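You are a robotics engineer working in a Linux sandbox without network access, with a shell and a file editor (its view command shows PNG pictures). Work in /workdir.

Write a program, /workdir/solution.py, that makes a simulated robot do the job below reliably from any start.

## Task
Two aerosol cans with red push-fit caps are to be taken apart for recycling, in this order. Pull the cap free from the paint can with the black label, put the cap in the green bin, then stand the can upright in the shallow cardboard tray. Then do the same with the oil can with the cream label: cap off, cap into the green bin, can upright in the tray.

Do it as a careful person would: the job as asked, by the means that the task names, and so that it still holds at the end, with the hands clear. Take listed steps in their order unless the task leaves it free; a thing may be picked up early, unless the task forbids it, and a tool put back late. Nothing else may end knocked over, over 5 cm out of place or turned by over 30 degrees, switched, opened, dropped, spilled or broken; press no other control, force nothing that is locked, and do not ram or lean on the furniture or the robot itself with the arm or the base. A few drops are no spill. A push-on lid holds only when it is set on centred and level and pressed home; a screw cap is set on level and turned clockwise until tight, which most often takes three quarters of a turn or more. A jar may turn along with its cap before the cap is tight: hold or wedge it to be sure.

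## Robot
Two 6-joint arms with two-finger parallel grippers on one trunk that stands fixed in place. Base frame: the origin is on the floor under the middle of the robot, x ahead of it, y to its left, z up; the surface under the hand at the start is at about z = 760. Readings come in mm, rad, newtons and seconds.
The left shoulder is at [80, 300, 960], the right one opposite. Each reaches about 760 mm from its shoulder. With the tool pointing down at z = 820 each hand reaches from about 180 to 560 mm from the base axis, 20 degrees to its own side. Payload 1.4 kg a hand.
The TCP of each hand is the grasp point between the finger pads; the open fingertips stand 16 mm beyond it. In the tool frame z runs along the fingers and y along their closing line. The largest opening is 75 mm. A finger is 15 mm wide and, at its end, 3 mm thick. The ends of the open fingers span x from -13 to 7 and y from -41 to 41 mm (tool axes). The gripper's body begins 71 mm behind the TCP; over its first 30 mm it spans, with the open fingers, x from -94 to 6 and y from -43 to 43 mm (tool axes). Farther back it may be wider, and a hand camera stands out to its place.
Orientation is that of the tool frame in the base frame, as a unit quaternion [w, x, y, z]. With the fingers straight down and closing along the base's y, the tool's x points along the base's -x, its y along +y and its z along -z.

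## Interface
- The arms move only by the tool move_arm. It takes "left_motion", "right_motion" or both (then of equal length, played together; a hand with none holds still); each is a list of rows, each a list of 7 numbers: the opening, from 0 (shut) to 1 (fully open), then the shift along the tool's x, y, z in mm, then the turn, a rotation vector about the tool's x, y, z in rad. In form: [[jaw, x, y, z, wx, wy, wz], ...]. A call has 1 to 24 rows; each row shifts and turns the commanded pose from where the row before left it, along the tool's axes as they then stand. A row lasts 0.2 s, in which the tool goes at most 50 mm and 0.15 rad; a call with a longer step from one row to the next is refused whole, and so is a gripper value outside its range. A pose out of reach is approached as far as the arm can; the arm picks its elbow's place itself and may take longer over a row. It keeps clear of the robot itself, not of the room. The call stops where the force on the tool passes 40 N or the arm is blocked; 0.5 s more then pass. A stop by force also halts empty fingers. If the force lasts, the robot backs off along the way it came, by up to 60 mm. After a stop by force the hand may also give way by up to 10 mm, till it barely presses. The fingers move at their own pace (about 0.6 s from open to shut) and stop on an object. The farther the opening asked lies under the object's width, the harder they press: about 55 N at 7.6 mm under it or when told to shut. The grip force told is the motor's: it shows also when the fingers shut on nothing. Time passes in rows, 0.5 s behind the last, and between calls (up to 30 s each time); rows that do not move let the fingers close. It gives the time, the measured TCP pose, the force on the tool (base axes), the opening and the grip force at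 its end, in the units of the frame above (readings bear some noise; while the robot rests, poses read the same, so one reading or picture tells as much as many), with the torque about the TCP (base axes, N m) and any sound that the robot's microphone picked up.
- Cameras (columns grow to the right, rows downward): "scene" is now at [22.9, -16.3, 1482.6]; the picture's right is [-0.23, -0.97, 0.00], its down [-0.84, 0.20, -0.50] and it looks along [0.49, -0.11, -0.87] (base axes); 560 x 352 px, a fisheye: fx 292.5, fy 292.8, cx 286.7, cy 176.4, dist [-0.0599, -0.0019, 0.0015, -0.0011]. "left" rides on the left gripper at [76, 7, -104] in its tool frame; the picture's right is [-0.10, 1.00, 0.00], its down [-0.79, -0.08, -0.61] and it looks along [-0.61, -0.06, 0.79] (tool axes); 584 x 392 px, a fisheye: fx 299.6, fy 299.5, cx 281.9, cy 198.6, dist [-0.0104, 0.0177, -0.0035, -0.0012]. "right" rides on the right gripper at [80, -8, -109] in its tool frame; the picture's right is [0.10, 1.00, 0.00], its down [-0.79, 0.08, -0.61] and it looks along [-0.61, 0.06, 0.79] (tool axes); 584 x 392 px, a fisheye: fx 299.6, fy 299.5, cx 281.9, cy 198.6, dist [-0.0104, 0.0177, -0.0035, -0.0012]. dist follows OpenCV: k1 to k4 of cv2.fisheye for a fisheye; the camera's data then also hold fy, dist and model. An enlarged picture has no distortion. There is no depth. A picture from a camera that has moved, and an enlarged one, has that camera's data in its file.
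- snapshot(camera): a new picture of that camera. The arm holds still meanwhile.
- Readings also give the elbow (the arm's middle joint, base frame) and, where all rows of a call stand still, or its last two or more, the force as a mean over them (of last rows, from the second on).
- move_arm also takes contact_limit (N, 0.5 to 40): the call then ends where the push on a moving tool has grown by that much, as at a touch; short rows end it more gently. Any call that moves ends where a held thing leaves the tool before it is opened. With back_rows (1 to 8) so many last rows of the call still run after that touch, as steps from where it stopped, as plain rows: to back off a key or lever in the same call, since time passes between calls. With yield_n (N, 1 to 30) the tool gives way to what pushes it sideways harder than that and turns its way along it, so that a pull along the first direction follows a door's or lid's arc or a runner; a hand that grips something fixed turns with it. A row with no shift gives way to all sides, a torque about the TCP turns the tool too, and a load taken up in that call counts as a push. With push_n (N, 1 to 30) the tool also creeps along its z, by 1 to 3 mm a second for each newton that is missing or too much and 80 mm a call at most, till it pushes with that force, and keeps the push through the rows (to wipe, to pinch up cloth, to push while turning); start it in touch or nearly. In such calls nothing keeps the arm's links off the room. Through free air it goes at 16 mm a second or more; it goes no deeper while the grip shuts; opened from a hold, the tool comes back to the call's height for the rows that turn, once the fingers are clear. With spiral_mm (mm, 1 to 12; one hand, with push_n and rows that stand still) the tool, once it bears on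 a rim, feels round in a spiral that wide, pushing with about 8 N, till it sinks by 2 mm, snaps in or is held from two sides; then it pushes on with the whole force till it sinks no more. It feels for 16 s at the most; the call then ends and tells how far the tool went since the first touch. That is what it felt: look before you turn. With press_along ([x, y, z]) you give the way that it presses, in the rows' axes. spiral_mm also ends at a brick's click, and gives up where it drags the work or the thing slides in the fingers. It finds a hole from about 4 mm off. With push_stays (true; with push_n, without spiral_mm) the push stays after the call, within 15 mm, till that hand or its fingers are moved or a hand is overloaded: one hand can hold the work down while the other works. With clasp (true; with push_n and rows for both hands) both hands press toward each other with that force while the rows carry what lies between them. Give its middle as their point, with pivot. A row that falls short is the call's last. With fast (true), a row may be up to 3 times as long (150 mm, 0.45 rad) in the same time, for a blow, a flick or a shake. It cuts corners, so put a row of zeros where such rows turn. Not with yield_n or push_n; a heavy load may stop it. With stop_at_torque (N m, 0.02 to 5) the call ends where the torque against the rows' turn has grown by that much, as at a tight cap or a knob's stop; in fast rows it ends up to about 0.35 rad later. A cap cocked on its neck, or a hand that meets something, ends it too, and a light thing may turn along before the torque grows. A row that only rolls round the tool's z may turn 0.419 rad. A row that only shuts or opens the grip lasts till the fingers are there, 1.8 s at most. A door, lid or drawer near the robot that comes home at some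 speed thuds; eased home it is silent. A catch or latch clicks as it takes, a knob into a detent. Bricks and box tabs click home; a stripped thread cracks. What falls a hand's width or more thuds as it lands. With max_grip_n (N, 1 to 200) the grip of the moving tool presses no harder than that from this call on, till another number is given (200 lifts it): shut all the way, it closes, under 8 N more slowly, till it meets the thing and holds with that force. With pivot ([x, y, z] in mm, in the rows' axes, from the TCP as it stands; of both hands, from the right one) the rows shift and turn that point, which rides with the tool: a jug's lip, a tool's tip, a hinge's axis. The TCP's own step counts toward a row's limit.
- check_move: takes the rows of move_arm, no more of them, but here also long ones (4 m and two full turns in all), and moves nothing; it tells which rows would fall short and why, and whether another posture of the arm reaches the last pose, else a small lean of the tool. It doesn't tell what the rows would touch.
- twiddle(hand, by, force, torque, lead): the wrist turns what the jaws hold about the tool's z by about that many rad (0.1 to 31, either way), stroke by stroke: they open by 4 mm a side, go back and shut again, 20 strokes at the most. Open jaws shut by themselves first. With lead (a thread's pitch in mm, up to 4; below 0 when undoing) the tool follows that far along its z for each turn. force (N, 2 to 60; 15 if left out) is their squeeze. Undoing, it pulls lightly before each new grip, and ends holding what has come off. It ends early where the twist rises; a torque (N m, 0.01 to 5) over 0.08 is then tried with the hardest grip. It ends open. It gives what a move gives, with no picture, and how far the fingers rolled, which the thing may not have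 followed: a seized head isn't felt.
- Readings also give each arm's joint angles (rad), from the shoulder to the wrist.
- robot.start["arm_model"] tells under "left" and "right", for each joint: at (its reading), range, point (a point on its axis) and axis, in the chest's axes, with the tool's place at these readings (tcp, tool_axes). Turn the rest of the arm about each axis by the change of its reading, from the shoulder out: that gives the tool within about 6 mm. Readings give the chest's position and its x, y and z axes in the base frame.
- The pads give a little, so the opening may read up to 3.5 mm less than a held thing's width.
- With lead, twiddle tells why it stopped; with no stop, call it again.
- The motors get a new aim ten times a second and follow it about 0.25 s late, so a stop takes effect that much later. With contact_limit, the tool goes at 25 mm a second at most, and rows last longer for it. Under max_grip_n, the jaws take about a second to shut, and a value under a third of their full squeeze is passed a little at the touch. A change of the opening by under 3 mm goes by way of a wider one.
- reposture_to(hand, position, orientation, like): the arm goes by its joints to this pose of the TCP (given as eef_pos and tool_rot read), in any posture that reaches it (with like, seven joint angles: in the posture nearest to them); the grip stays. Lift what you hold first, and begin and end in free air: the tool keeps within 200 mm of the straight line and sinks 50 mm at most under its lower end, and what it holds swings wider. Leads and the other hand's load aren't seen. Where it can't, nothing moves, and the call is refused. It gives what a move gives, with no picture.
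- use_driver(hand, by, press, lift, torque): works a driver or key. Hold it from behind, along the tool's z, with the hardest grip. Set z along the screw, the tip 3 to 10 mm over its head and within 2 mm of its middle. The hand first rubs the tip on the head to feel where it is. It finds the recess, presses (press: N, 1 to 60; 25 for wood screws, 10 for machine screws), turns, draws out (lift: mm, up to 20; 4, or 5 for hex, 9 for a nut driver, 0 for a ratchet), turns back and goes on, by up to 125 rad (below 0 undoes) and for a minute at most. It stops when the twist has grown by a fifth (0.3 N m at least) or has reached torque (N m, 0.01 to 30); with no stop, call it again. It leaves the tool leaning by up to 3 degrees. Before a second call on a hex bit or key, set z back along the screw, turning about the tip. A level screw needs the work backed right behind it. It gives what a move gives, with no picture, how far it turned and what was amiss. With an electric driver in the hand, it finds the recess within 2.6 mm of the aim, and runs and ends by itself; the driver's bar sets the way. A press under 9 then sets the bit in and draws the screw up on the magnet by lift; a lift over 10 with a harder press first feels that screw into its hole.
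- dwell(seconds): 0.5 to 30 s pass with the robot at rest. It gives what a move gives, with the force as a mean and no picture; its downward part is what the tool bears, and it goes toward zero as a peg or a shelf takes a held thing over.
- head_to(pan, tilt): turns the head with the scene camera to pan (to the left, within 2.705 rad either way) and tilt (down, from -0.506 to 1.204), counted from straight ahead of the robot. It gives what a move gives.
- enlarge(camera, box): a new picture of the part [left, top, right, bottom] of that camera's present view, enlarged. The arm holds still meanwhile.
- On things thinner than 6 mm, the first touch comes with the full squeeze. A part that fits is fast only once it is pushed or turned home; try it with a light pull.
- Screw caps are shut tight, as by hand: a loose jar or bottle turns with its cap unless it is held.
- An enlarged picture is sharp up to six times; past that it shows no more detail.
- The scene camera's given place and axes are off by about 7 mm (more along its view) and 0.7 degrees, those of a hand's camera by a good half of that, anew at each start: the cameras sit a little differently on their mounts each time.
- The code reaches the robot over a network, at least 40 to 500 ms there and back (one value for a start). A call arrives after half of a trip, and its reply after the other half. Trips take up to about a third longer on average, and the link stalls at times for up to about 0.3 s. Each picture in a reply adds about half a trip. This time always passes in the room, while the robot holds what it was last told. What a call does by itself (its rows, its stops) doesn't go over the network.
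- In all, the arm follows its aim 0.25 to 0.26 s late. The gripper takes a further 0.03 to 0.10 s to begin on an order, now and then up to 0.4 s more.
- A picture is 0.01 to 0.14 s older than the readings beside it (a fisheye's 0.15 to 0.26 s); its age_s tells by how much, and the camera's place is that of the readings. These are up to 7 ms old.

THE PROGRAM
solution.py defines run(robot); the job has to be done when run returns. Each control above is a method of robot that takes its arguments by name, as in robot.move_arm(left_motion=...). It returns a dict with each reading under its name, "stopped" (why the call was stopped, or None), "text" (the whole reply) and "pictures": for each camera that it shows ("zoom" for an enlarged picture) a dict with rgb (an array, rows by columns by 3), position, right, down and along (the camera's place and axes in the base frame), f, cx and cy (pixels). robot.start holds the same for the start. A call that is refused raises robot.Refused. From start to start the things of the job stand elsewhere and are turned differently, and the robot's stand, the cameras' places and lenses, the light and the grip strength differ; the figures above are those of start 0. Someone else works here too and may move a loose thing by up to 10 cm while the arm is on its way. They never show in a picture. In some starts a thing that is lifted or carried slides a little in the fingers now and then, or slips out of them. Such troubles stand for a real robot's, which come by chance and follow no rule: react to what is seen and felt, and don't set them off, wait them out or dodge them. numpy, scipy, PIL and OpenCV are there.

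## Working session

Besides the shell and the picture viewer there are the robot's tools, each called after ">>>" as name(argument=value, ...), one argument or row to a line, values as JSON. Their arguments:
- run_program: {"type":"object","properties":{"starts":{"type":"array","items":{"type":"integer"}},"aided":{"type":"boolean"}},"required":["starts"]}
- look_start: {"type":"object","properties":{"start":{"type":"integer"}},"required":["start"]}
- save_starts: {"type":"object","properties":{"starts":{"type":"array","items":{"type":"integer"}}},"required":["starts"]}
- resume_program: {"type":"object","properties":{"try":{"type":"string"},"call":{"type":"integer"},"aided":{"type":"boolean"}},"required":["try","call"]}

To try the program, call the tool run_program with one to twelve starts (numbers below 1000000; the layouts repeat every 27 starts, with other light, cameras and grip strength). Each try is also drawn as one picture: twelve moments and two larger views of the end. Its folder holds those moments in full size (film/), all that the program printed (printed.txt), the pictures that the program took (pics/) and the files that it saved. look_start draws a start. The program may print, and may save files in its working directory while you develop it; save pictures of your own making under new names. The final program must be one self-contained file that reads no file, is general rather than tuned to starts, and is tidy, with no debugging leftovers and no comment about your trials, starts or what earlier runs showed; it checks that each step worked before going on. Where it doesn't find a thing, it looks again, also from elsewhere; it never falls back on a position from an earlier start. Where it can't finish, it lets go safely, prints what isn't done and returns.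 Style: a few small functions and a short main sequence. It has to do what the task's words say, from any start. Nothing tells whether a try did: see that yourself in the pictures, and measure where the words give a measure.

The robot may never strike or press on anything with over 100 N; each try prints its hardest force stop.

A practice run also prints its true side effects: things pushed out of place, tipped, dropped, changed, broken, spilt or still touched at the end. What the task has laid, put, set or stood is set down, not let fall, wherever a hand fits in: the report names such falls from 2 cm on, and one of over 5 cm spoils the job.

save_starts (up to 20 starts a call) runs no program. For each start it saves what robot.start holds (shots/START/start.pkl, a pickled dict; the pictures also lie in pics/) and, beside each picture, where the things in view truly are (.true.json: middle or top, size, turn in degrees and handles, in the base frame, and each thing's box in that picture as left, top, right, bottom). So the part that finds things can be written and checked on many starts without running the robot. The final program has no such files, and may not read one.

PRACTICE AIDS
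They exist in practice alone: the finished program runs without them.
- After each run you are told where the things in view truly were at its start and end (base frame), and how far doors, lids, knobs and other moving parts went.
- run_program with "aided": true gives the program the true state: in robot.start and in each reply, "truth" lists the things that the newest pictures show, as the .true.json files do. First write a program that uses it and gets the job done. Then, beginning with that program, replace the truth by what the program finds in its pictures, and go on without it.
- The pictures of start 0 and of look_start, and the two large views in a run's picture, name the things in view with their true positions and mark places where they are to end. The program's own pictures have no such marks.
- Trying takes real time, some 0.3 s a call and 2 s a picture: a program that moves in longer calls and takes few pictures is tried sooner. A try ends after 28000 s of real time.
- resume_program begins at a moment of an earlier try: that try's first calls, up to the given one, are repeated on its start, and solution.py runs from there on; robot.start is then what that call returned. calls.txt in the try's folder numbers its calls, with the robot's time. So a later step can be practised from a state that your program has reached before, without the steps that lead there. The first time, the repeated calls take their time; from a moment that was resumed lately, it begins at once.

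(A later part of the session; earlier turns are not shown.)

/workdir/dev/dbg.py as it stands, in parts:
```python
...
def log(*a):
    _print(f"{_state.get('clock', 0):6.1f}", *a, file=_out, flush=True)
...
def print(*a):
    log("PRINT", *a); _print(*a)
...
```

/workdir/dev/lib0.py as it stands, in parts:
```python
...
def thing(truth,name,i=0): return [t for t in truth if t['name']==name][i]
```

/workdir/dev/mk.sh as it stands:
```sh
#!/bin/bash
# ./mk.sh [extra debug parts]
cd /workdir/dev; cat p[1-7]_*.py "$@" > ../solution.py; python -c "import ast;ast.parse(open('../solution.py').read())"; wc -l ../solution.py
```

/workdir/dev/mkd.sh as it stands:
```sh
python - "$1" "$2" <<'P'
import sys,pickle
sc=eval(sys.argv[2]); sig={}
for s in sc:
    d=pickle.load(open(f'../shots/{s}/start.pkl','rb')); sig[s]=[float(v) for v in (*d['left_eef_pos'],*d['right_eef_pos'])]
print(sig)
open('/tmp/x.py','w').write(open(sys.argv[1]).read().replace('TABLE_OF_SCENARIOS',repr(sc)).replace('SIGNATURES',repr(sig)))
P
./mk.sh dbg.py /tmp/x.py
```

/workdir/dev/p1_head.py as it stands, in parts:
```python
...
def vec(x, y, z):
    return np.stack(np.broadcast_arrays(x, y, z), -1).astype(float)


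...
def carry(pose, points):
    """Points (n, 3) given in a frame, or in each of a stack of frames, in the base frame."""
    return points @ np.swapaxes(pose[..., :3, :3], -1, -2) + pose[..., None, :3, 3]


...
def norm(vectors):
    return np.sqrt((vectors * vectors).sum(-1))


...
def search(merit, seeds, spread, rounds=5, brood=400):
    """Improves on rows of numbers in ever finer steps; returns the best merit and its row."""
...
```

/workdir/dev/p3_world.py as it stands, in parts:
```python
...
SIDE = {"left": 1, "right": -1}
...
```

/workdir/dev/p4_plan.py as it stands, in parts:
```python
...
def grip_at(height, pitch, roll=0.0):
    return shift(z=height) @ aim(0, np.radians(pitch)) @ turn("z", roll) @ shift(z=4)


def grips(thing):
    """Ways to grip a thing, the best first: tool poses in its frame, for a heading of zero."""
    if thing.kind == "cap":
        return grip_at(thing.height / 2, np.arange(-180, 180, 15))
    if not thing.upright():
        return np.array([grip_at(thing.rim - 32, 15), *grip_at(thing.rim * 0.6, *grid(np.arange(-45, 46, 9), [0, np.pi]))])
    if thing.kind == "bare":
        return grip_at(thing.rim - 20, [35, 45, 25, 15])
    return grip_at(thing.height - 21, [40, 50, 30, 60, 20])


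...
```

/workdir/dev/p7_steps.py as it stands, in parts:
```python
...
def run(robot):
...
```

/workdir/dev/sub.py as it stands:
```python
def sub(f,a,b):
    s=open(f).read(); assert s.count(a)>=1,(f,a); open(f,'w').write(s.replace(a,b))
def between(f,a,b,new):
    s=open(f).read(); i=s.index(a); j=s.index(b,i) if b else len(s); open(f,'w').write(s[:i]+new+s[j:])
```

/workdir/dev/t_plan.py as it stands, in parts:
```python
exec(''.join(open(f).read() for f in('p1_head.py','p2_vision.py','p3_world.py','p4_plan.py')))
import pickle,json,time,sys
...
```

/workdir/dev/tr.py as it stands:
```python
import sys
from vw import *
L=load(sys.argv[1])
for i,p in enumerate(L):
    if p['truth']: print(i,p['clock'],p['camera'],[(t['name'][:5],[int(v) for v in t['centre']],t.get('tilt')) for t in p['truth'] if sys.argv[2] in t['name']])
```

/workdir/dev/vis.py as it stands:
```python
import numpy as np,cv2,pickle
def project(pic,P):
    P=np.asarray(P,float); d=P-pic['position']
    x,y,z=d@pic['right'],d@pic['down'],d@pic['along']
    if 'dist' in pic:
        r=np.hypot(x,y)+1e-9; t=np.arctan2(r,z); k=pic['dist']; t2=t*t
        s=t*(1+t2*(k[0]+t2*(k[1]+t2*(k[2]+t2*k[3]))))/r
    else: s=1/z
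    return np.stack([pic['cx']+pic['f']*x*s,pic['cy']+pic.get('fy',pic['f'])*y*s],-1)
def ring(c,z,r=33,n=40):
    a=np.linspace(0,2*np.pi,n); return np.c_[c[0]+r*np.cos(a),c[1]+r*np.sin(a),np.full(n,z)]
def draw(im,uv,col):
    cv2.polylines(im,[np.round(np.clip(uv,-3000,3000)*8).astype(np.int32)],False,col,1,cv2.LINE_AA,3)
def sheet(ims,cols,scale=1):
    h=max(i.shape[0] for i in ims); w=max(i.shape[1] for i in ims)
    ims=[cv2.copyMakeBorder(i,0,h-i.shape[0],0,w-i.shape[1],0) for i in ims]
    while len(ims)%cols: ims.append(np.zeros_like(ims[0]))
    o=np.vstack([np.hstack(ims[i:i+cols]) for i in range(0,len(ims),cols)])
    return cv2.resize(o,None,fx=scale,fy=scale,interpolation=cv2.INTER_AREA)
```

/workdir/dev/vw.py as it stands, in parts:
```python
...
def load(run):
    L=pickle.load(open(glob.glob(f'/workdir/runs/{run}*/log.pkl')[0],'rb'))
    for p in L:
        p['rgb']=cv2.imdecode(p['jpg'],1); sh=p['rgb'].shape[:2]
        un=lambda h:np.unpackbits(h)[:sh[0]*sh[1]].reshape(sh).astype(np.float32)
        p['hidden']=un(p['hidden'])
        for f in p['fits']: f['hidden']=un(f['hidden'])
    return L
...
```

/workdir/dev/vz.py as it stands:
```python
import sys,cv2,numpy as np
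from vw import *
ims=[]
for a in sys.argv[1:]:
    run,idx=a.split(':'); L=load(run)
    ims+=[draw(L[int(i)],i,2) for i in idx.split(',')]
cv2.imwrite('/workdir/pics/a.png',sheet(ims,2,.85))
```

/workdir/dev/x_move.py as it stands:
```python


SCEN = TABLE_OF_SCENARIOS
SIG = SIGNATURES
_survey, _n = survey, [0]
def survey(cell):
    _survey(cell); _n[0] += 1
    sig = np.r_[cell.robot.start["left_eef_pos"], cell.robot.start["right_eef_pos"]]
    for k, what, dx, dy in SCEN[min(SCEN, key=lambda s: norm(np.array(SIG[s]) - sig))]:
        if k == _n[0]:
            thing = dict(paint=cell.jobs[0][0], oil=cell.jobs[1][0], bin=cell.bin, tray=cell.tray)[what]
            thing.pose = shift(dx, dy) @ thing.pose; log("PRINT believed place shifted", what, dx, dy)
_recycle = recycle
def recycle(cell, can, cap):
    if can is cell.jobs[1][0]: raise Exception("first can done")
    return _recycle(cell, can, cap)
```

>>> run_program(
  starts=[22,25,26,23],
  aided=true,
)

```text
start 22: the program ran to its end; ended at 440 s after 185 calls; force stops 0; side effects: none; picture: runs/024_start22/film.png
truly, at the start (base frame, mm): spray can middle [464.0, -359.0, 849.0], turned 155.0 degrees; lid middle [464.0, -359.0, 933.0], turned 155.0 degrees; bin green top [430.0, 33.0, 764.0], turned 6.0 degrees; small cardboard tray middle [784.0, -26.0, 796.0], turned 72.0 degrees; penetrating oil can middle [506.0, 281.0, 841.0], turned 166.0 degrees; lid middle [506.0, 281.0, 913.0], turned 166.0 degrees; parts bin middle [430.0, 33.0, 822.0], turned 6.0 degrees
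truly, at the end (base frame, mm): spray can middle [684.0, -119.0, 853.0], turned 127.0 degrees; lid middle [387.0, 94.0, 790.0], turned 69.0 degrees; bin green top [430.0, 33.0, 764.0], turned 6.0 degrees; small cardboard tray middle [784.0, -26.0, 796.0], turned 72.0 degrees; penetrating oil can middle [506.0, 281.0, 841.0], turned 166.0 degrees; lid middle [506.0, 281.0, 913.0], turned 166.0 degrees
the paint can slipped out of the right hand
the paint can slipped out of the right hand
CRASH n done")
                               ^^^^^^^^^^^^^^^^^^^^^^^^^^^^^^^^^
Exception: first can done

start 25: the program ran to its end; ended at 417 s after 183 calls; force stops 0; side effects: none; picture: runs/024_start25/film.png
truly, at the start (base frame, mm): spray can middle [480.0, -367.0, 849.0], turned -45.0 degrees; lid middle [480.0, -367.0, 933.0], turned -45.0 degrees; bin green top [443.0, -50.0, 764.0], turned 0.0 degrees; small cardboard tray middle [787.0, -52.0, 796.0], turned -24.0 degrees; penetrating oil can middle [556.0, 281.0, 841.0], turned 95.0 degrees; lid middle [556.0, 281.0, 913.0], turned 95.0 degrees; parts bin middle [443.0, -50.0, 822.0], turned 0.0 degrees
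truly, at the end (base frame, mm): spray can middle [644.0, -110.0, 853.0], turned -158.0 degrees; lid middle [416.0, 8.0, 790.0], turned 152.0 degrees; bin green top [444.0, -49.0, 764.0], turned 0.0 degrees; small cardboard tray middle [787.0, -52.0, 796.0], turned -25.0 degrees; penetrating oil can middle [556.0, 281.0, 841.0], turned 95.0 degrees; lid middle [556.0, 281.0, 913.0], turned 95.0 degrees
the paint can slipped out of the right hand
the paint can slipped out of the right hand
CRASH n done")
                               ^^^^^^^^^^^^^^^^^^^^^^^^^^^^^^^^^
Exception: first can done

start 26: the program ran to its end; ended at 377 s after 160 calls; force stops 0; side effects: none; picture: runs/024_start26/film.png
truly, at the start (base frame, mm): spray can middle [445.0, -393.0, 849.0], turned -79.0 degrees; lid middle [445.0, -393.0, 933.0], turned -79.0 degrees; bin green top [355.0, -142.0, 764.0], turned 13.0 degrees; small cardboard tray middle [761.0, -6.0, 796.0], turned 78.0 degrees; penetrating oil can middle [367.0, 209.0, 841.0], turned 20.0 degrees; lid middle [367.0, 209.0, 913.0], turned 20.0 degrees; parts bin middle [355.0, -142.0, 822.0], turned 13.0 degrees
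truly, at the end (base frame, mm): spray can middle [642.0, -85.0, 853.0], turned -45.0 degrees; lid middle [335.0, -210.0, 790.0], turned -8.0 degrees; bin green top [355.0, -142.0, 764.0], turned 14.0 degrees; small cardboard tray middle [761.0, -6.0, 796.0], turned 78.0 degrees; penetrating oil can middle [367.0, 209.0, 841.0], turned 20.0 degrees; lid middle [367.0, 209.0, 913.0], turned 20.0 degrees
the paint can slipped out of the right hand
CRASH n done")
                               ^^^^^^^^^^^^^^^^^^^^^^^^^^^^^^^^^
Exception: first can done

start 23: the program ran to its end; ended at 329 s after 150 calls; force stops 0; side effects: none; picture: runs/024_start23/film.png
truly, at the start (base frame, mm): spray can middle [495.0, -218.0, 849.0], turned -154.0 degrees; lid middle [495.0, -218.0, 933.0], turned -154.0 degrees; bin green top [411.0, 52.0, 764.0], turned 14.0 degrees; small cardboard tray middle [794.0, 37.0, 796.0], turned 107.0 degrees; penetrating oil can middle [470.0, 238.0, 841.0], turned -105.0 degrees; lid middle [470.0, 238.0, 913.0], turned -105.0 degrees; parts bin middle [411.0, 52.0, 822.0], turned 14.0 degrees
truly, at the end (base frame, mm): spray can middle [711.0, -117.0, 853.0], turned -155.0 degrees; lid middle [391.0, -10.0, 790.0], turned -116.0 degrees; bin green top [410.0, 52.0, 764.0], turned 14.0 degrees; small cardboard tray middle [796.0, 38.0, 796.0], turned 107.0 degrees; penetrating oil can middle [470.0, 238.0, 841.0], turned -105.0 degrees; lid middle [470.0, 238.0, 913.0], turned -105.0 degrees
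the right hand missed the paint can
the paint can slipped out of the left hand
CRASH n done")
                               ^^^^^^^^^^^^^^^^^^^^^^^^^^^^^^^^^
Exception: first can done
```

```bash
cd /workdir/dev; for s in 22 25 26; do echo == $s; sed -n '/DROP/,/pull_cap/p' ../runs/024_start$s/out.txt | grep -v "scene\|fingers\|zoom\|withdraw\|survey" | awk '$2!="mv" || ($NF<70 && !p) {print} $2=="mv"{p=($NF<70)}' | uniq -w 42 | cut -c1-130; done; echo == 23;  sed -n '/hand_over/,/missed/p' ../runs/024_start23/out.txt | head -32 | cut -c1-150
```

```text
== 22
  58.3 DROP paint can [ 362.2 -362.9  855.6]
  64.5    mv r 21 [ 470.6 -357.9 1024. ] off [0. 0. 0.] [0. 0. 0.] F [ 8. -0.  4.] op 0.0
  64.5    TEXT ['right hand out of reach, approached as far as the arm can: row 3 (row 3: joint 4 at its end (1 is at the shoulder
  64.5 PRINT the paint can slipped out of the right hand
  80.4 grasp right paint can [ 493. -362.  791.]p90 [ 4.  0. 88.]p-0
  90.6   fit 8 right paint can/capped 0.89 [  9.2  -0.6 -14.9   1.2  -1.1]
  96.7   fit 9 right paint can/capped 0.65 [-1.3  1.2 -1.8  1.3 -1.8]
 107.2    mv r 1 [ 476.4 -360.5  781.7] off [ -2.7  -2.4 -12.1] [-0.1  1.1 -0.2] F [-5.  0.  1.] op 64.1
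 110.0    TEXT ['stopped in row 9 (right hand): the held thing left the tool; the commanded pose is now the measured one']
 110.0 PRINT the paint can slipped out of the right hand
 126.6 grasp right paint can [ 486. -358.  791.]p90 [ 4.  0. 88.]p-0
 137.0   fit 13 right paint can/capped 0.91 [  9.1  -1.3 -12.9   0.7  -1.7]
 142.8   fit 14 right paint can/capped 0.63 [-2.9  1.4 -3.1  1.1 -0. ]
 153.1    mv r 1 [ 469.8 -357.1  783.1] off [ 0.8 -2.4 -1.6] [-0.1  0.1  0. ] F [-3.  1.  2.] op 64.3
 155.5 put_aside right right
 164.5 stand right [ 430. -285.  791.]p90
 164.5 set_down right [ 430. -285.  791.]p90
 182.6 grasp right paint can [ 429. -262.  784.]p74 [  4.   0. 114.]p15
 185.7   fit 15 right paint can/capped 0.92 [-1.2  4.5  1.2 -0.7 -0.8]
 189.8   fit 16 right paint can/capped 0.76 [-1.5  0.7  0.6  0.5 -0.1]
 198.5    mv r 1 [ 423.  -257.7  785.9] off [-2.5 -3.2 -4.8] [-0.1  0.8  0.1] F [1. 2. 2.] op 64.1
 200.9 put_aside right right
 213.2 stand right [ 429. -252.  874.]p15
 213.2 set_down right [ 429. -252.  874.]p15
 229.8 grasp right paint can [ 429. -249.  947.]p38 [  3.   0. 175.]p40
 234.3   fit 17 right paint can/capped 0.83 [-0.2 -2.1 -4.7 -0.6 -1. ]
 238.5   fit 18 right paint can/capped 0.68 [-3.4  1.6  0.7  0.4 -0.6]
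 248.8    mv r 1 [ 426.9 -248.8  943.3] off [ 3.5 -1.   3.1] [ 0.1 -0.6 -0.3] F [-2. -1.  0.] op 63.7
 257.0 grasp left paint can [ 381. -196.  952.]p-1 [ 4.  0. 29.]p-0
 266.9   fit 19 left paint can/capped 0.60 [  8.  -20.   11.5   0.5  -1.5]
 272.8   fit 20 left paint can/capped 0.52 [-0.8  2.6  0.4 -0.1  0.4]
 279.6    mv l 1 [ 367.7 -209.9  964.3] off [ 2.3 -0.2 -5.5] [0.8 0.3 0.3] F [-2.  4.  2.] op 64.6
 279.6 pull_cap paint can paint can's cap
== 25
  55.4 DROP paint can [ 613.6 -365.6  860.4]
  65.2    mv r 23 [ 339.1 -260.8 1124.5] off [0. 0. 0.] [0. 0. 0.] F [ 0.  0. -3.] op 0.0
  65.2 PRINT the paint can slipped out of the right hand
  82.4 grasp right paint can [ 497. -364.  791.]p82 [ 4.  0. 88.]p-0
  91.5   fit 8 right paint can/capped 0.62 [5.7 0.1 5.  0.3 3.6]
  97.0   fit 9 right paint can/capped 0.57 [-3.2  2.8 -0.6  0.3 -1.9]
  97.0   fit 9 right paint can/capped 0.56 [ 0.1  3.6  0.5  1.1 -4.4]
 104.6    mv r 1 [ 494.5 -367.5  789.7] off [ -5.9  -3.1 -11.6] [-0.1  1.3 -0.6] F [-0. -0.  2.] op 65.2
 107.1    TEXT ['stopped in row 9 (right hand): the held thing left the tool; the commanded pose is now the measured one']
 107.1 PRINT the paint can slipped out of the right hand
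 122.6 grasp right paint can [ 490. -358.  791.]p90 [ 4.  0. 88.]p-0
 132.2   fit 13 right paint can/capped 0.62 [14.7  0.  -7.8 -0.  -4.1]
 136.2   fit 14 right paint can/capped 0.57 [-4.7 -0.6  3.5 -1.   0.3]
 145.9    mv r 1 [ 494.8 -358.1  783.6] off [-1.7  0.9 -3.2] [0.2 0.4 0.1] F [-5.  0.  0.] op 64.4
 148.2 put_aside right right
 155.0 stand right [ 516. -374.  791.]p90
 155.0 set_down right [ 516. -374.  791.]p90
 172.9 grasp right paint can [ 511. -402.  785.]p76 [  4.   0. 114.]p15
 183.0   fit 15 right paint can/capped 0.79 [ 1.2 -5.  18.7  0.4 -0.4]
 188.0   fit 16 right paint can/capped 0.67 [ 0.7 -2.   1.6  0.1 -1.4]
 194.3    mv r 1 [ 498.4 -418.8  780.3] off [ 1.4  1.1 -4.7] [-0.1 -0.2 -0.2] F [-3.  2.  2.] op 64.1
 196.8 put_aside right right
 208.3 stand right [ 504. -424.  874.]p15
 208.3 set_down right [ 504. -424.  874.]p15
 225.3 grasp right paint can [ 505. -426.  949.]p38 [  3.   0. 175.]p40
 228.9   fit 17 right paint can/capped 0.97 [ 4.1 -2.1 -9.1 -0.3 -0.8]
 232.9   fit 18 right paint can/capped 0.76 [-4.3 -1.2  1.3  0.7 -1. ]
 242.0    mv r 1 [ 506.3 -430.3  941.2] off [ 1.9 -0.5  1. ] [ 0.3 -0.3 -0. ] F [-1.  0.  0.] op 63.4
 250.0 grasp left paint can [ 346. -302.  942.]p-0 [ 4.  0. 29.]p-0
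 260.4   fit 19 left paint can/capped 0.61 [ 15.2  -5.6 -11.   -5.2   1. ]
 264.3   fit 20 left paint can/capped 0.54 [-1.6 -2.7  3.   0.2  0.6]
 264.3   fit 20 left paint can/capped 0.53 [-1.5 -2.6  3.   0.3  0.6]
 271.9    mv l 1 [ 340.7 -318.1  933.2] off [-1.1 -1.  -4.1] [ 0.5  0.7 -0.1] F [-0.  0.  1.] op 64.1
 271.9 pull_cap paint can paint can's cap
== 26
  57.8 DROP paint can [ 389.2 -292.9  855. ]
  62.7 PRINT the paint can slipped out of the right hand
  78.5 grasp right paint can [ 480. -383.  791.]p90 [ 4.  0. 88.]p-0
  88.6   fit 8 right paint can/capped 0.78 [ 2.9  7.5 -6.4  1.   1.3]
  92.8   fit 9 right paint can/capped 0.56 [-0.9 -0.1  0.8 -0.1  1.1]
  99.6    mv r 1 [ 480.3 -373.8  789.2] off [ -5.8   2.3 -11.7] [ 0.5  1.5 -0.1] F [-2.  1.  2.] op 65.0
 102.2 put_aside right right
 108.6 stand right [ 516. -344.  791.]p90
 108.6 set_down right [ 516. -344.  791.]p90
 124.6 grasp right paint can [ 513. -368.  789.]p74 [  4.   0. 114.]p15
 127.5   fit 10 right paint can/capped 0.95 [ 3.7  1.8  2.3  0.8 -0.8]
 133.2   fit 11 right paint can/capped 0.65 [-1.3  0.6 -0.8 -0.2  0.3]
 144.9    mv r 1 [ 514.2 -369.1  783.7] off [ -5.3   2.3 -11.1] [0.4 1.3 0. ] F [-1. -1.  1.] op 64.0
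 147.5 put_aside right right
 159.6 stand right [ 504. -374.  874.]p15
 159.6 set_down right [ 504. -374.  874.]p15
 179.8 grasp right paint can [ 504. -375.  936.]p38 [  3.   0. 175.]p40
 183.7   fit 12 right paint can/capped 0.97 [ 7.1 -2.9 -6.8  0.2  1. ]
 187.8   fit 13 right paint can/capped 0.76 [-2.1 -0.8  2.7  0.4 -0.6]
 194.6    mv r 1 [ 509.8 -380.   933.5] off [ 2.7 -0.2 -5.8] [ 0.1  0.4 -0.2] F [-4.  1.  1.] op 64.2
 203.3 grasp left paint can [ 491. -115.  937.]p0 [ 4.  0. 29.]p-0
 214.2   fit 14 left paint can/capped 0.55 [  2.5 -15.9   4.6  -5.   -1.7]
 214.2   fit 14 left paint can/capped 0.54 [  2.7 -16.    4.6  -5.1  -1.6]
 218.3   fit 15 left paint can/capped 0.52 [-0.6  3.1 -0.7  0.1  0.6]
 221.0   fit 16 left paint can/capped 0.52 [-0.4  0.5  1.2  0.  -0.2]
 227.3    mv l 1 [ 476.7 -112.8  922.1] off [ 3.  -4.8 14.6] [-2.  -3.7  0.1] F [-3.  4. -0.] op 64.5
 227.3    TEXT ['heard: pop']
 227.3 pull_cap paint can paint can's cap
== 23
 120.1 hand_over left
 126.2    mv r 16 [ 324.7 -366.3 1039.1] off [-0.7  0.4  0. ] [ 0.1  0.2 -0. ] F [2. 0. 2.] op 75.0
 130.0    mv r 16 [  65.1 -592.2 1086.3] off [ 1.  -2.7 -0.1] [-0.2 -0.2  0.2] F [1. 1. 1.] op 75.0
 134.1    mv l 11 [ 574.6 -103.1  989.4] off [ 4.8 -2.7 34.2] [-2.9 -6.2 -0. ] F [ 1. -0. -3.] op 64.4
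 134.1 grasp right paint can [ 575.  -95. 1086.]p15 [  4.   0. 126.]p15
 139.0    mv r 18 [ 314.  -454.8 1080.2] off [4.2 0.2 3.4] [-0.6 -0.6  0.9] F [-2.  1. -3.] op 75.0
 143.2    mv r 18 [ 534.3 -191.2 1115.1] off [ 2.9  2.1 -1.2] [ 0.  -0.   0.5] F [-2.  1. -0.] op 75.0
 143.2   fit 9 right fingers 0.47 [ 0.6  1.8 -7.2]
 143.2   fit 9 right paint can/bare 0.65 [25.9  0.4  4.3  3.8 -2. ]
 143.2   fit 9 right paint can/bare 0.65 [27.2  0.2  4.4  3.9 -1.8]
 147.2    mv r 12 [ 568.3 -111.1 1101.5] off [ 3.9  2.5 -1.5] [ 0.1 -0.1 -0.3] F [-5. -0. -2.] op 75.0
 147.2   fit 10 right fingers 0.54 [ 0.6  1.7 -7. ]
 147.2   fit 10 right paint can/bare 0.55 [-6.4  4.2  8.9  1.  -0.9]
 147.2   fit 10 right paint can/bare 0.56 [-7.   4.   8.6  1.  -0.7]
 149.8    mv r 5 [ 573.   -95.  1108.3] off [ 2.5  2.3 -5.6] [-0.2  0.7  0. ] F [-1. -1.  0.] op 75.0
 151.6    mv r 6 [ 578.5  -74.9 1097.8] off [ 3.2  2.  -4. ] [-0.2  0.4  0.2] F [-3. -1.  0.] op 75.0
 153.1    mv r 1 [ 580.   -75.4 1097.4] off [ 1.7  2.5 -3.6] [0.1 0.4 0.3] F [-6. -0.  0.] op 61.5
 154.3    mv r 1 [ 580.   -75.9 1097.7] off [ 1.7  3.  -3.9] [-0.1  0.5  0.2] F [ 2. -0.  1.] op 75.0
 154.3 PRINT the right hand missed the paint can
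 172.1 hand_over left
 178.1    mv l 5 [ 559.3   -5.8 1025.2] off [ 5.4 -1.9 27.1] [-1.7 -5.6  0.1] F [-6.  1. -3.] op 64.2
 182.3    mv l 18 [ 560.4   -2.5 1020.8] off [ 8.9 -8.3 41.2] [-3.4 -6.1 -0.9] F [-3.  2. -6.] op 64.2
 182.3 DROP paint can [ 568.8   20.2 1004.4]
 186.2 PRINT the paint can slipped out of the left hand
 187.8 withdraw left
 189.2    mv l 1 [ 552.9   18.5 1078.9] off [0.  0.2 0. ] [-0.   0.1  0.1] F [ 2. -1.  0.] op 75.0
 191.8    mv l 10 [ 514.    94.2 1171.8] off [-1.7  0.9  7. ] [-0.3 -0.6  0.1] F [-0. -1. -2.] op 75.0
 191.8 withdraw right
 193.3    mv r 4 [  65.9 -592.6 1082.2] off [0.2 0.2 0.6] [-0.1  0.1 -0. ] F [ 1. -0.  1.] op 75.0
 193.3 survey
 198.8    mv l 21 [ 335.1  454.3 1126.5] off [-3.  -2.4 -2.1] [-0.   0.8  0.8] F [2. 0. 1.] op 75.0
 203.6    mv l 21 [  67.5  596.1 1084.9] off [-1.4 -1.2  1.3] [0.4 0.2 0.6] F [-1. -1.  1.] op 75.0
```

```bash
cd /workdir/dev; python tr.py 024_start23 spray | sed -n 9,12p; python vz.py 024_start23:9,10
```

```text
8 120.1 right [('spray', [609, 46, 1036], 4)]
9 143.2 right [('spray', [565, -102, 1056], 3)]
10 147.2 right [('spray', [565, -102, 1055], 3)]
11 172.1 scene [('spray', [553, -12, 1088], 13)]
```

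View /workdir/pics/a.png

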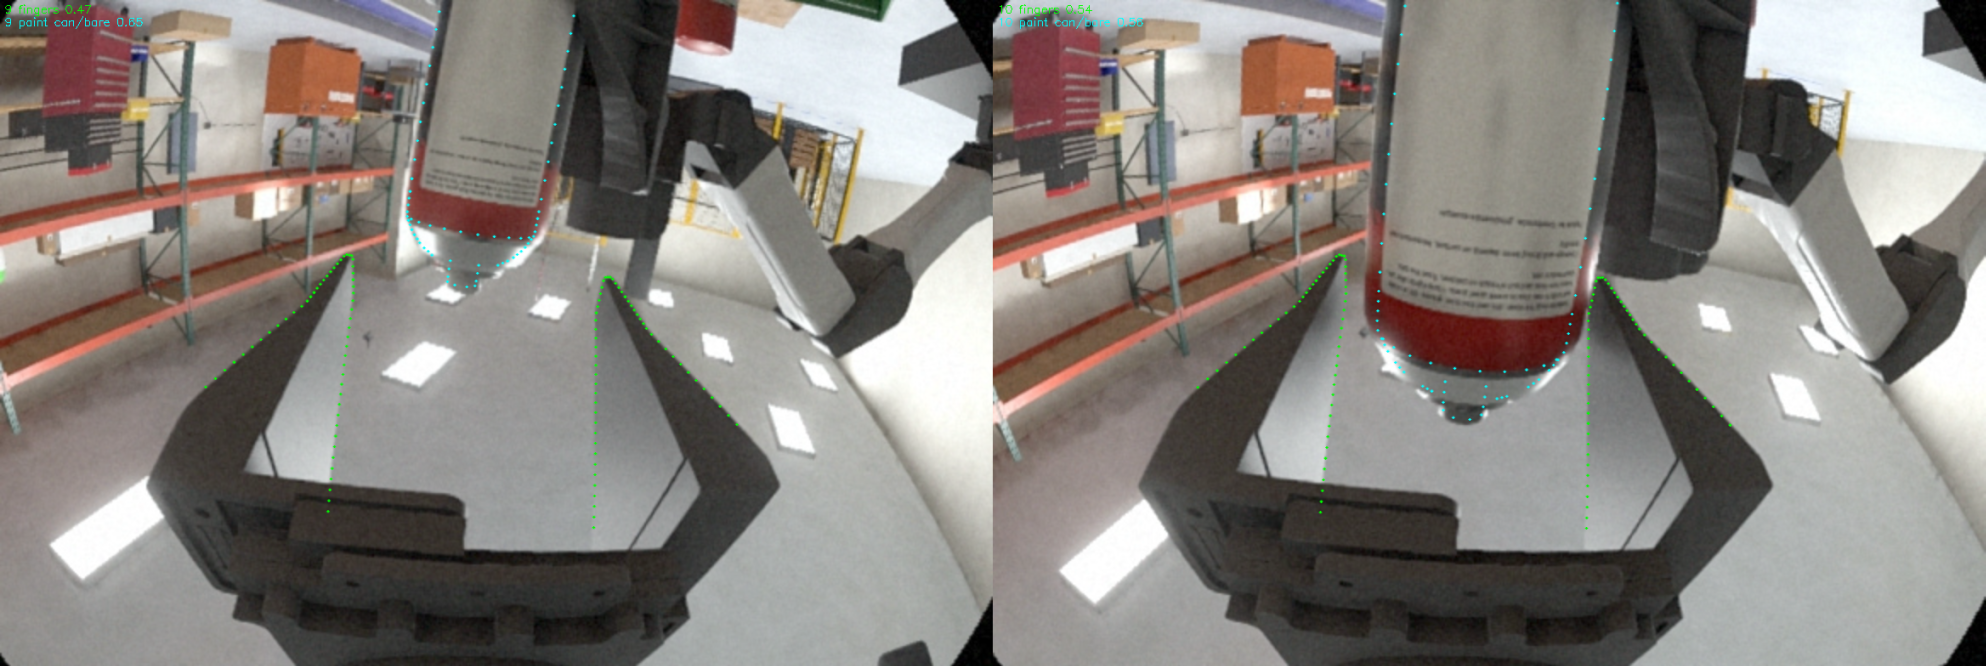

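```bash
cd /workdir/dev; python - <<'E'
from sub import *
sub('p4_plan.py','return grip_at(thing.rim - 20, [35, 45, 25, 15])','return grip_at(min(thing.rim - 20, 118), [35, 45, 25, 15])')
E
python - <<'E'
import re,glob,numpy as np
v=[]
for f in sorted(glob.glob('/workdir/runs/02[0-4]_start*/out.txt')):
    b={}
    for l in open(f):
        m=re.search(r'fit (\d+) (left|right) green bin/ (\S+) \[(.*)\]',l)
        if m: b.setdefault(int(m.group(1)),[]).append((float(m.group(3)),np.array(m.group(4).split(),float)))
    v+=[(k,max(b[i],key=lambda t:t[0])) for k,i in enumerate(sorted(b))]
for k in(0,1):
    n=np.array([t[1][1] for t in v if t[0]==k]); print(k,len(n),np.sort(np.hypot(n[:,0],n[:,1])).round()[::-1][:12],np.sort(abs(n[:,2]))[::-1][:5],min(t[1][0] for t in v if t[0]==k))
E
./mkd.sh x_move.py "{18:[(1,'paint',70,-70),(2,'bin',0,90)],20:[(1,'paint',-40,-25),(2,'tray',-60,60)],1:[(1,'paint',30,20),(1,'bin',30,-25)]}"
```

```text
0 33 [27. 25. 24. 21. 18. 17. 17. 16. 16. 16. 15. 15.] [13.5 12.5  9.3  8.8  8.5] 0.56
1 25 [25. 24. 15. 15. 15. 14. 12. 11. 10. 10.  9.  8.] [17.8 13.9 13.8 11.5  7.8] 0.77
{18: [397.6, 301.4, 886.3, 397.2, -301.9, 885.7], 20: [306.7, 300.3, 886.6, 398.4, -300.0, 885.7], 1: [397.4, 299.4, 885.5, 397.8, -300.1, 884.4]}
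1474 ../solution.py
```

>>> run_program(
  starts=[18,20,1],
  aided=true,
)

```text
start 18: the program ran to its end; ended at 385 s after 167 calls; force stops 0; side effects: pack tray was pushed out of place; bin green was pushed out of place; picture: runs/025_start18/film.png
truly, at the start (base frame, mm): spray can middle [437.0, -199.0, 849.0], turned -3.0 degrees; lid middle [437.0, -199.0, 933.0], turned -3.0 degrees; bin green top [450.0, -11.0, 764.0], turned 0.0 degrees; small cardboard tray middle [740.0, -11.0, 796.0], turned -90.0 degrees; penetrating oil can middle [435.0, 201.0, 841.0], turned -151.0 degrees; lid middle [435.0, 201.0, 913.0], turned -151.0 degrees; parts bin middle [450.0, -11.0, 822.0], turned 0.0 degrees
truly, at the end (base frame, mm): spray can middle [707.0, 144.0, 853.0], turned -60.0 degrees; lid middle [520.0, -67.0, 790.0], turned 14.0 degrees; bin green top [526.0, -3.0, 764.0], turned 28.0 degrees; small cardboard tray middle [830.0, 25.0, 796.0], turned -87.0 degrees; penetrating oil can middle [435.0, 201.0, 841.0], turned -151.0 degrees; lid middle [435.0, 201.0, 913.0], turned -151.0 degrees
the paint can is not where it was
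the bin is not where it was
the tray is not where it was
the left arm stopped: stopped in row 12 (left hand): the arm was blocked; the commanded pose is now the measured one
CRASH n done")
                               ^^^^^^^^^^^^^^^^^^^^^^^^^^^^^^^^^
Exception: first can done

start 20: the program ran to its end; ended at 251 s after 99 calls; force stops 0; side effects: none; picture: runs/025_start20/film.png
truly, at the start (base frame, mm): spray can middle [359.0, -81.0, 849.0], turned -94.0 degrees; lid middle [359.0, -81.0, 933.0], turned -94.0 degrees; bin green top [450.0, 97.0, 764.0], turned 0.0 degrees; small cardboard tray middle [777.0, 27.0, 796.0], turned -164.0 degrees; penetrating oil can middle [466.0, 378.0, 841.0], turned -65.0 degrees; lid middle [466.0, 378.0, 913.0], turned -65.0 degrees; parts bin middle [450.0, 97.0, 822.0], turned 0.0 degrees
truly, at the end (base frame, mm): spray can middle [690.0, -108.0, 853.0], turned -116.0 degrees; lid middle [416.0, 172.0, 790.0], turned -144.0 degrees; bin green top [451.0, 98.0, 764.0], turned 0.0 degrees; small cardboard tray middle [777.0, 27.0, 796.0], turned -164.0 degrees; penetrating oil can middle [466.0, 378.0, 841.0], turned -65.0 degrees; lid middle [466.0, 378.0, 913.0], turned -65.0 degrees
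CRASH n done")
                               ^^^^^^^^^^^^^^^^^^^^^^^^^^^^^^^^^
Exception: first can done

start 1: the program ran to its end; ended at 280 s after 117 calls; force stops 0; side effects: none; picture: runs/025_start1/film.png
truly, at the start (base frame, mm): spray can middle [233.0, -194.0, 849.0], turned -91.0 degrees; lid middle [233.0, -194.0, 933.0], turned -91.0 degrees; bin green top [412.0, -82.0, 764.0], turned 122.0 degrees; small cardboard tray middle [664.0, -359.0, 796.0], turned 67.0 degrees; penetrating oil can middle [663.0, 193.0, 841.0], turned -82.0 degrees; lid middle [663.0, 193.0, 913.0], turned -82.0 degrees; parts bin middle [412.0, -82.0, 822.0], turned 122.0 degrees
truly, at the end (base frame, mm): spray can middle [662.0, -472.0, 853.0], turned -165.0 degrees; lid middle [461.0, -44.0, 790.0], turned -142.0 degrees; bin green top [436.0, -117.0, 764.0], turned 140.0 degrees; small cardboard tray middle [664.0, -359.0, 796.0], turned 67.0 degrees; penetrating oil can middle [663.0, 193.0, 841.0], turned -82.0 degrees; lid middle [663.0, 193.0, 913.0], turned -82.0 degrees
the paint can is not where it was
CRASH n done")
                               ^^^^^^^^^^^^^^^^^^^^^^^^^^^^^^^^^
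Exception: first can done
```

```bash
cd /workdir/dev; python - <<'E'
from vw import *
for run in('025_start18','025_start1/'):
    L=pickle.load(open(glob.glob(f'/workdir/runs/{run}*log.pkl' if run[-1]=='/' else f'/workdir/runs/{run}/log.pkl')[0],'rb')); last={}
    for i,p in enumerate(L):
        for t in p['truth'] or []:
            if t['name'] in('parts bin','small cardboard tray','bin green'):
                c=np.array(t.get('centre',t.get('top')))[:2]
                if t['name'] in last and np.linalg.norm(c-last[t['name']][0])>3: print(run,t['name'],last[t['name']],'->',c,p['clock'])
                last[t['name']]=(c,p['clock'])
E
grep -v " mv \|zoom\|fingers\|withdraw\|scene [po]" ../runs/025_start18/out.txt | awk '$1>60' | uniq -w 30| cut -c1-150 | head -60
```

```text
025_start18 bin green (array([450., -11.]), 90.9) -> [525.  -3.] 117.7
025_start18 small cardboard tray (array([740., -11.]), 90.9) -> [830.  25.] 117.7
025_start18 parts bin (array([450., -11.]), 90.9) -> [525.  -3.] 117.7
025_start1/ bin green (array([412., -82.]), 69.3) -> [ 436. -117.] 77.3
025_start1/ parts bin (array([412., -82.]), 69.3) -> [ 436. -117.] 77.3
  62.4   fit 8 right paint can/capped 0.74 [ 1.  -1.3 -0.  -0.   1.4]
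  77.1 grasp left paint can [ 409. -225.  932.]p-1 [ 4.  0. 29.]p-0
  87.2   fit 9 left paint can/capped 0.38 [ 2.4 -5.4 27.4  1.1 -0.4]
  90.9   fit 10 left paint can/capped 0.38 [-1.6  0.9 -0.6  0.4 -0. ]
  97.2 pull_cap paint can paint can's cap
  99.2    TEXT ['heard: pop']
 101.1 put_in_bin right [443. 126. 805.]p60
 117.7   fit 11 right green bin/ 0.08 [-10.7 -26.8  -4.   -0.1  -1.    0.3]
 117.7 PRINT the bin is not where it was
 124.5 survey
 126.8   fit 12 scene green bin/ 0.28 [593.6  -5.6  26.9]
 126.8   fit 12 scene tray/ 0.33 [ 470.3 -476.9    0.5]
 135.2   fit 14 scene green bin/ 0.53 [573.4  11.6  24.2]
 135.2   fit 14 scene tray/ 0.34 [ 716.3 -461.5   -1.8]
 135.2 put_in_bin right [541. -53. 801.]p61
 149.3   fit 15 right green bin/ 0.98 [-7.4 -9.7  1.7 -0.3 -2.7  1.4]
 153.5 set_down right [533. -63. 803.]p61
 178.2 hand_over left
 199.3 grasp right paint can [ 401. -120. 1031.]p35 [  3.   0. 116.]p35
 209.1   fit 17 right paint can/bare 0.65 [ 13.8   2.1 -22.1   2.6   0.4]
 215.0   fit 18 right paint can/bare 0.61 [-2.6 -3.4  1.7  0.3  2. ]
 256.2 PRINT the tray is not where it was
 261.3 survey
 263.6   fit 20 scene green bin/ 0.73 [529.1 -10.2 -63.1]
 263.6   fit 20 scene tray/ 0.53 [835.2  22.7   2.7]
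 263.6 put_aside right left
 274.1 stand right [ 403. -327.  876.]p35
 274.1 set_down right [ 403. -327.  876.]p35
 298.0 grasp left paint can [ 407. -331.  866.]p14 [  4.   0. 117.]p15
 308.9   fit 22 left paint can/bare 0.52 [ 5.3 -9.3 28.6 -2.1 -1.4]
 312.4   fit 23 left paint can/bare 0.50 [ 1.1  0.5  1.7 -0.5 -0.8]
 322.0    TEXT ['stopped in row 12 (left hand): the arm was blocked; the commanded pose is now the measured one']
 322.0 PRINT the left arm stopped: stopped in row 12 (left hand): the arm was blocked; the commanded pose is now the measured one
 326.8 survey
 329.1   fit 24 scene green bin/ 0.82 [529.1 -10.8 -63.1]
 329.1   fit 24 scene tray/ 0.53 [835.1  22.9   2.8]
 343.7   fit 26 scene tray/ 0.48 [834.3  22.6   2.5]
 343.7 stand left [712. 134. 884.]p15
 343.7 set_down left [712. 134. 884.]p15
 370.9 survey
 382.2   fit 27 scene green bin/ 0.73 [529.4 -10.1 -63.1]
 382.2   fit 27 scene tray/ 0.50 [835.   23.1   2.7]
 382.2 Traceback (most recent call last):
  File "solution.py", line 1451, in run
    try: _run(robot)
         ~~~~^^^^^^^
  File "solution.py", line 1373, in run
    recycle(cell, *cell.unfinished()[0])
    ~~~~~~~^^^^^^^^^^^^^^^^^^^^^^^^^^^^^
  File "solution.py", line 1473, in recycle
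    if can is cell.jobs[1][0]: raise Exception("first can done")
                               ^^^^^^^^^^^^^^^^^^^^^^^^^^^^^^^^^
Exception: first can done
 382.2 cpu 66.432395341
```

```bash
cd /workdir/dev; awk '$1>=97 && $1<=118' ../runs/025_start18/out.txt | cut -c1-140; awk '$1>=312.4 && $1<=327' ../runs/025_start18/out.txt | cut -c1-140; echo; awk '$1>=22 && $1<=92' ../runs/025_start1/out.txt | grep -v "zoom\|fingers" | uniq -w 30 | cut -c1-140
```

```text
  97.2    mv l 1 [ 406.3 -227.9  958. ] off [ 0.6 -1.8 -3. ] [ 0.2 -0.3  0. ] F [-2.  4.  2.] op 64.3
  97.2 pull_cap paint can paint can's cap
  99.2    mv r 7 [ 423.2 -214.5 1137.7] off [ 0.3 -0.5  0.2] [-0.2  0.1 -0.2] F [-3. -0. -3.] op 64.3
  99.2    TEXT ['heard: pop']
 101.1    mv r 6 [ 410.5 -216.4 1163.8] off [0.1 0.3 0.5] [-0.2  0.2 -0. ] F [-2.  0. -3.] op 64.3
 101.1 put_in_bin right [443. 126. 805.]p60
 107.2    mv l 17 [ 616.1 -133.8 1038.1] off [-1.4  3.3 63.8] [-4.8 -8.1 -0.5] F [-4.  2. -5.] op 64.3
 111.2    mv l 17 [649.1 126.6 943. ] off [ 3.5  2.5 20.1] [-0.4 -4.4 -0.4] F [-2. -1. -2.] op 64.3
 117.7    mv r 24 [444.1 125.7 954.7] off [-0.6  0.6 -4.9] [-0.2  0.2 -0.3] F [-5. -5. -2.] op 64.3
 117.7   fit 11 right green bin/ 0.08 [-10.7 -26.8  -4.   -0.1  -1.    0.3]
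 117.7   fit 11 right green bin/ 0.11 [-13.6  -1.4   5.1  -0.8  -0.9   0.4]
 117.7 PRINT the bin is not where it was
 312.4    mv l 10 [ 386.7 -296.5  906.3] off [-1.5 -1.5 -5.5] [0.4 0.7 0. ] F [-3.  7.  1.] op 75.0
 312.4   fit 23 left paint can/bare 0.50 [ 1.1  0.5  1.7 -0.5 -0.8]
 312.4   fit 23 left paint can/bare 0.50 [ 1.5  0.5  1.9  0.  -0.3]
 315.1    mv l 6 [ 394.  -318.7  900.1] off [-2.1 -0.7 -5.4] [0.5 0.7 0.1] F [-3.  6.  1.] op 75.0
 316.9    mv l 6 [ 400.  -338.3  896.7] off [-2.2 -0.9 -6.4] [0.5 0.7 0.3] F [-5.  7.  1.] op 75.0
 318.5    mv l 1 [ 400.2 -338.3  896.2] off [-2.4 -0.9 -5.9] [ 0.5  0.6 -0. ] F [-4.  7.  1.] op 63.7
 322.0    mv l 12 [ 397.6 -330.4  900.8] off [  7.2 -15.5 102.2] [-12.8  -7.4  -0.3] F [ 1. -1. -2.] op 63.7
 322.0    TEXT ['stopped in row 12 (left hand): the arm was blocked; the commanded pose is now the measured one']
 322.0 PRINT the left arm stopped: stopped in row 12 (left hand): the arm was blocked; the commanded pose is now the measured one
 323.6 withdraw left
 325.3    mv l 5 [ 399.  -332.   903.8] off [ 5.4 -9.5 50.7] [-6.  -3.5 -0.1] F [-1.  2. -4.] op 63.7
 325.3 withdraw right
 326.8    mv r 4 [  67.2 -590.3 1082.2] off [-0.6 -1.1  1.2] [-0.1  0.  -0.1] F [-0. -1.  1.] op 75.0
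 326.8 survey

  23.0   fit 0 scene green bin/ 0.80 [424.1 -64.   32.4]
  23.0   fit 0 scene tray/ 0.60 [ 675.9 -334.7  -21.3]
  23.0   fit 0 scene tray/ 0.22 [704.  149.2  28.6]
  23.0   fit 0 scene tray/ 0.60 [ 676.  -335.2   68. ]
  23.0   fit 0 scene paint can/capped 0.73 [ 247.  -176.9]
  23.0   fit 1 scene oil can/capped 0.74 [674.9 215.5]
  23.0 PRINT believed place shifted paint 30 20
  23.0 grasp right paint can [ 280. -156.  935.]p50 [  3.   0. 175.]p50
  37.4    mv r 24 [ 214.9 -175.1 1018. ] off [-0.3  0.3 -2.6] [-0.1  0.1  0.2] F [-1. -0.  2.] op 74.9
  37.4   fit 3 right paint can/capped 0.83 [-55.8 -17.8  -1.4   2.5  -3.5]
  41.2    mv r 9 [ 206.7 -196.5  969.5] off [-1.2 -0.1 -1.7] [0.4 0.1 0.1] F [-1.  2.  2.] op 74.9
  41.2   fit 4 right paint can/capped 0.71 [ 3.  -3.   0.5  1.3 -2.5]
  43.6    mv r 6 [ 211.3 -196.1  964. ] off [  9.    0.7 -14.2] [ 2.2 -1.9  0.3] F [-0.  4.  4.] op 74.9
  43.6    TEXT ["right hand out of reach, approached as far as the arm can: row 2 (row 2: the arm would meet the robot's body; short by 4.0 
  44.6    mv r 5 [ 211.3 -196.1  964. ] off [ 10.2   0.8 -12.5] [ 1.7 -1.8  0.2] F [-0.  2.  3.] op 74.9
  44.6    TEXT ["right hand out of reach, approached as far as the arm can: row 1 (row 1: the arm would meet the robot's body; short by 4.0 
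  45.5    mv r 5 [ 211.3 -196.2  963.9] off [ 10.2   0.9 -12.4] [ 1.8 -2.   0.2] F [-1.  1.  1.] op 74.9
  45.5    TEXT ["right hand out of reach, approached as far as the arm can: row 1 (row 1: the arm would meet the robot's body; short by 4.0 
  46.5    mv r 5 [ 211.3 -196.2  963.9] off [ 10.2   0.9 -12.4] [ 1.8 -2.   0.2] F [0. 2. 2.] op 74.9
  46.5    TEXT ["right hand out of reach, approached as far as the arm can: row 1 (row 1: the arm would meet the robot's body; short by 4.0 
  47.4    mv r 7 [ 211.3 -196.2  963.8] off [ 23.3   5.5 -29.3] [ 1.8 -2.   0.2] F [-0.  3.  2.] op 74.9
  47.4    TEXT ["right hand out of reach, approached as far as the arm can: row 1 (row 1: the arm would meet the robot's body; short by 4.0 
  48.4    mv r 7 [ 212.5 -195.7  963.6] off [ 22.1   5.  -29.1] [ 1.7 -1.7  0.2] F [-2.  2.  1.] op 74.9
  48.4    TEXT ["right hand out of reach, approached as far as the arm can: row 1 (row 1: the arm would meet the robot's body; short by 4.0 
  49.3    mv r 7 [ 212.5 -195.7  963.5] off [ 22.1   5.  -29. ] [ 1.7 -1.7  0.2] F [-1.  2.  2.] op 74.9
  49.3    TEXT ["right hand out of reach, approached as far as the arm can: row 1 (row 1: the arm would meet the robot's body; short by 3.0 
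  50.3    mv r 7 [ 212.5 -195.7  963.5] off [ 22.1   5.  -29. ] [ 1.7 -1.7  0.2] F [0. 2. 3.] op 74.9
  50.3    TEXT ["right hand out of reach, approached as far as the arm can: row 1 (row 1: the arm would meet the robot's body; short by 3.0 
  51.9    mv r 1 [ 212.3 -195.5  963.2] off [ 0.2 -0.2  0.3] [-0.3 -0.  -0.3] F [-0. -1.  2.] op 62.7
  54.3    mv r 8 [ 209.8 -194.5 1007.8] off [10.5  6.2 17.5] [ 2.1 -3.5 -0.6] F [-0. -0. -7.] op 62.7
  59.0    mv r 12 [ 291.8 -235.9 1076. ] off [13.3  2.6 21.5] [ 0.9 -5.  -0.3] F [-1.  0. -6.] op 62.4
  59.0 grasp left paint can [ 288. -239.  930.]p1 [ 4.  0. 29.]p-0
  64.5    mv l 20 [ 346.2  322.2 1011.8] off [ 1.5 -0.9 -0. ] [-0.3 -0.2 -0.1] F [-1.  1.  2.] op 74.9
  69.3    mv l 20 [ 269.8 -132.4  929.7] off [ 3.  -2.8  1.4] [-0.6 -0.5 -0.1] F [-2.  4.  2.] op 74.9
  69.3   fit 5 left paint can/capped 0.42 [47.3 18.3 -7.4 -2.5 -9.7]
  74.3    mv l 15 [ 309.3 -238.2  917. ] off [-0.4 -3.8 -0.1] [-0.2  0.1 -0.1] F [-2.  4.  2.] op 74.9
  75.8    mv l 4 [ 308.3 -239.3  917.1] off [-2.7 -3.8 -1.6] [ 0.2  0.5 -0.4] F [-1.  3.  2.] op 74.9
  77.3    mv l 4 [ 307.3 -239.7  916.3] off [-4.  -3.3 -2.4] [ 0.3  0.4 -0.6] F [-0.  2.  1.] op 74.9
  77.3   fit 6 left paint can/capped 0.15 [-3.9 -7.2  1.  -1.   1.3]
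  77.3 PRINT the paint can is not where it was
  80.3 withdraw left
  83.2    mv l 11 [ 292.3 -143.5 1008.7] off [-0.6  1.2  1.6] [-0.   0.3 -0.4] F [ 1. -3. -2.] op 74.9
  83.2 withdraw right
  84.8    mv r 4 [ 288.1 -234.3 1073.7] off [12.3  2.7 17.9] [ 0.8 -4.7 -0.4] F [ 2.  1. -1.] op 62.4
  84.8 survey
  90.3    mv l 20 [ 341.1  326.3 1041.9] off [-1.3  1.   3.8] [ 0.2 -0.3  0.3] F [ 1. -1. -3.] op 74.9
```

```bash
cd /workdir/dev; awk '$1>=326 && $1<=344' ../runs/025_start18/out.txt | grep mv | cut -c1-140; cat > c10.py <<'E'
from ds import *
import glob
rows=[]
for d in sorted(glob.glob('/workdir/runs/02[0-4]_start*')):
    L=pickle.load(open(d+'/log.pkl','rb')); done=set()
    for p in L:
        if p['camera'] in SIDE:
            fs=[f for f in p['fits'] if 'capped' in f['name']]
            if fs and fs[0]['name'] not in done:
                done.add(fs[0]['name']); f=max(fs,key=lambda f:f['score']); h=175 if 'paint' in f['name'] else 152
                t=[t for t in p['truth'] if ('spray' if 'paint' in f['name'] else 'oil') in t['name']]
                if t:
                    a=carry(f['start'],vec([0],0,h))[0]; b=carry(f['pose'],vec([0],0,h))[0]; c=np.array(t[0]['centre'])
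                    rows.append([len(done),*(a-c)[:2],*(b-c)[:2],*(b-a)])
R=np.array(rows)
for k in(1,2):
    r=R[R[:,0]==k]; print(k,len(r))
    for n,s in(('belief-truth',slice(1,3)),('seen-truth',slice(3,5)),('drift',slice(5,7))): print(n,np.percentile(norm(r[:,s]),[50,80,95,100]).round(),r[:,s].mean(0).round())
    print('dz',np.percentile(r[:,7],[0,10,50,90,100]).round())
E
./mk.sh; python c10.py
```

```text
 326.8    mv r 4 [  67.2 -590.3 1082.2] off [-0.6 -1.1  1.2] [-0.1  0.  -0.1] F [-0. -1.  1.] op 75.0
 337.1    mv l 18 [ 594.2 -150.2 1045.2] off [ 0.2  1.4 68.5] [-3.7 -7.8 -0.4] F [-1. -1. -7.] op 63.7
 341.4    mv l 18 [713.4 133.3 989.3] off [ 5.4 -0.  35.2] [ 0.5 -4.9 -0.9] F [ 5. -1. -3.] op 63.7
1376 ../solution.py
1 36
belief-truth [ 9. 13. 20. 22.] [ 5. -0.]
seen-truth [ 8. 10. 11. 13.] [ 7. -0.]
drift [10. 14. 19. 22.] [2. 0.]
dz [-13. -11.   3.  10.  13.]
2 25
belief-truth [ 7. 12. 19. 21.] [-1.  6.]
seen-truth [ 9. 11. 16. 17.] [ 6. -0.]
drift [13. 19. 23. 28.] [ 7. -6.]
dz [-13. -10.  -0.  17.  17.]
```

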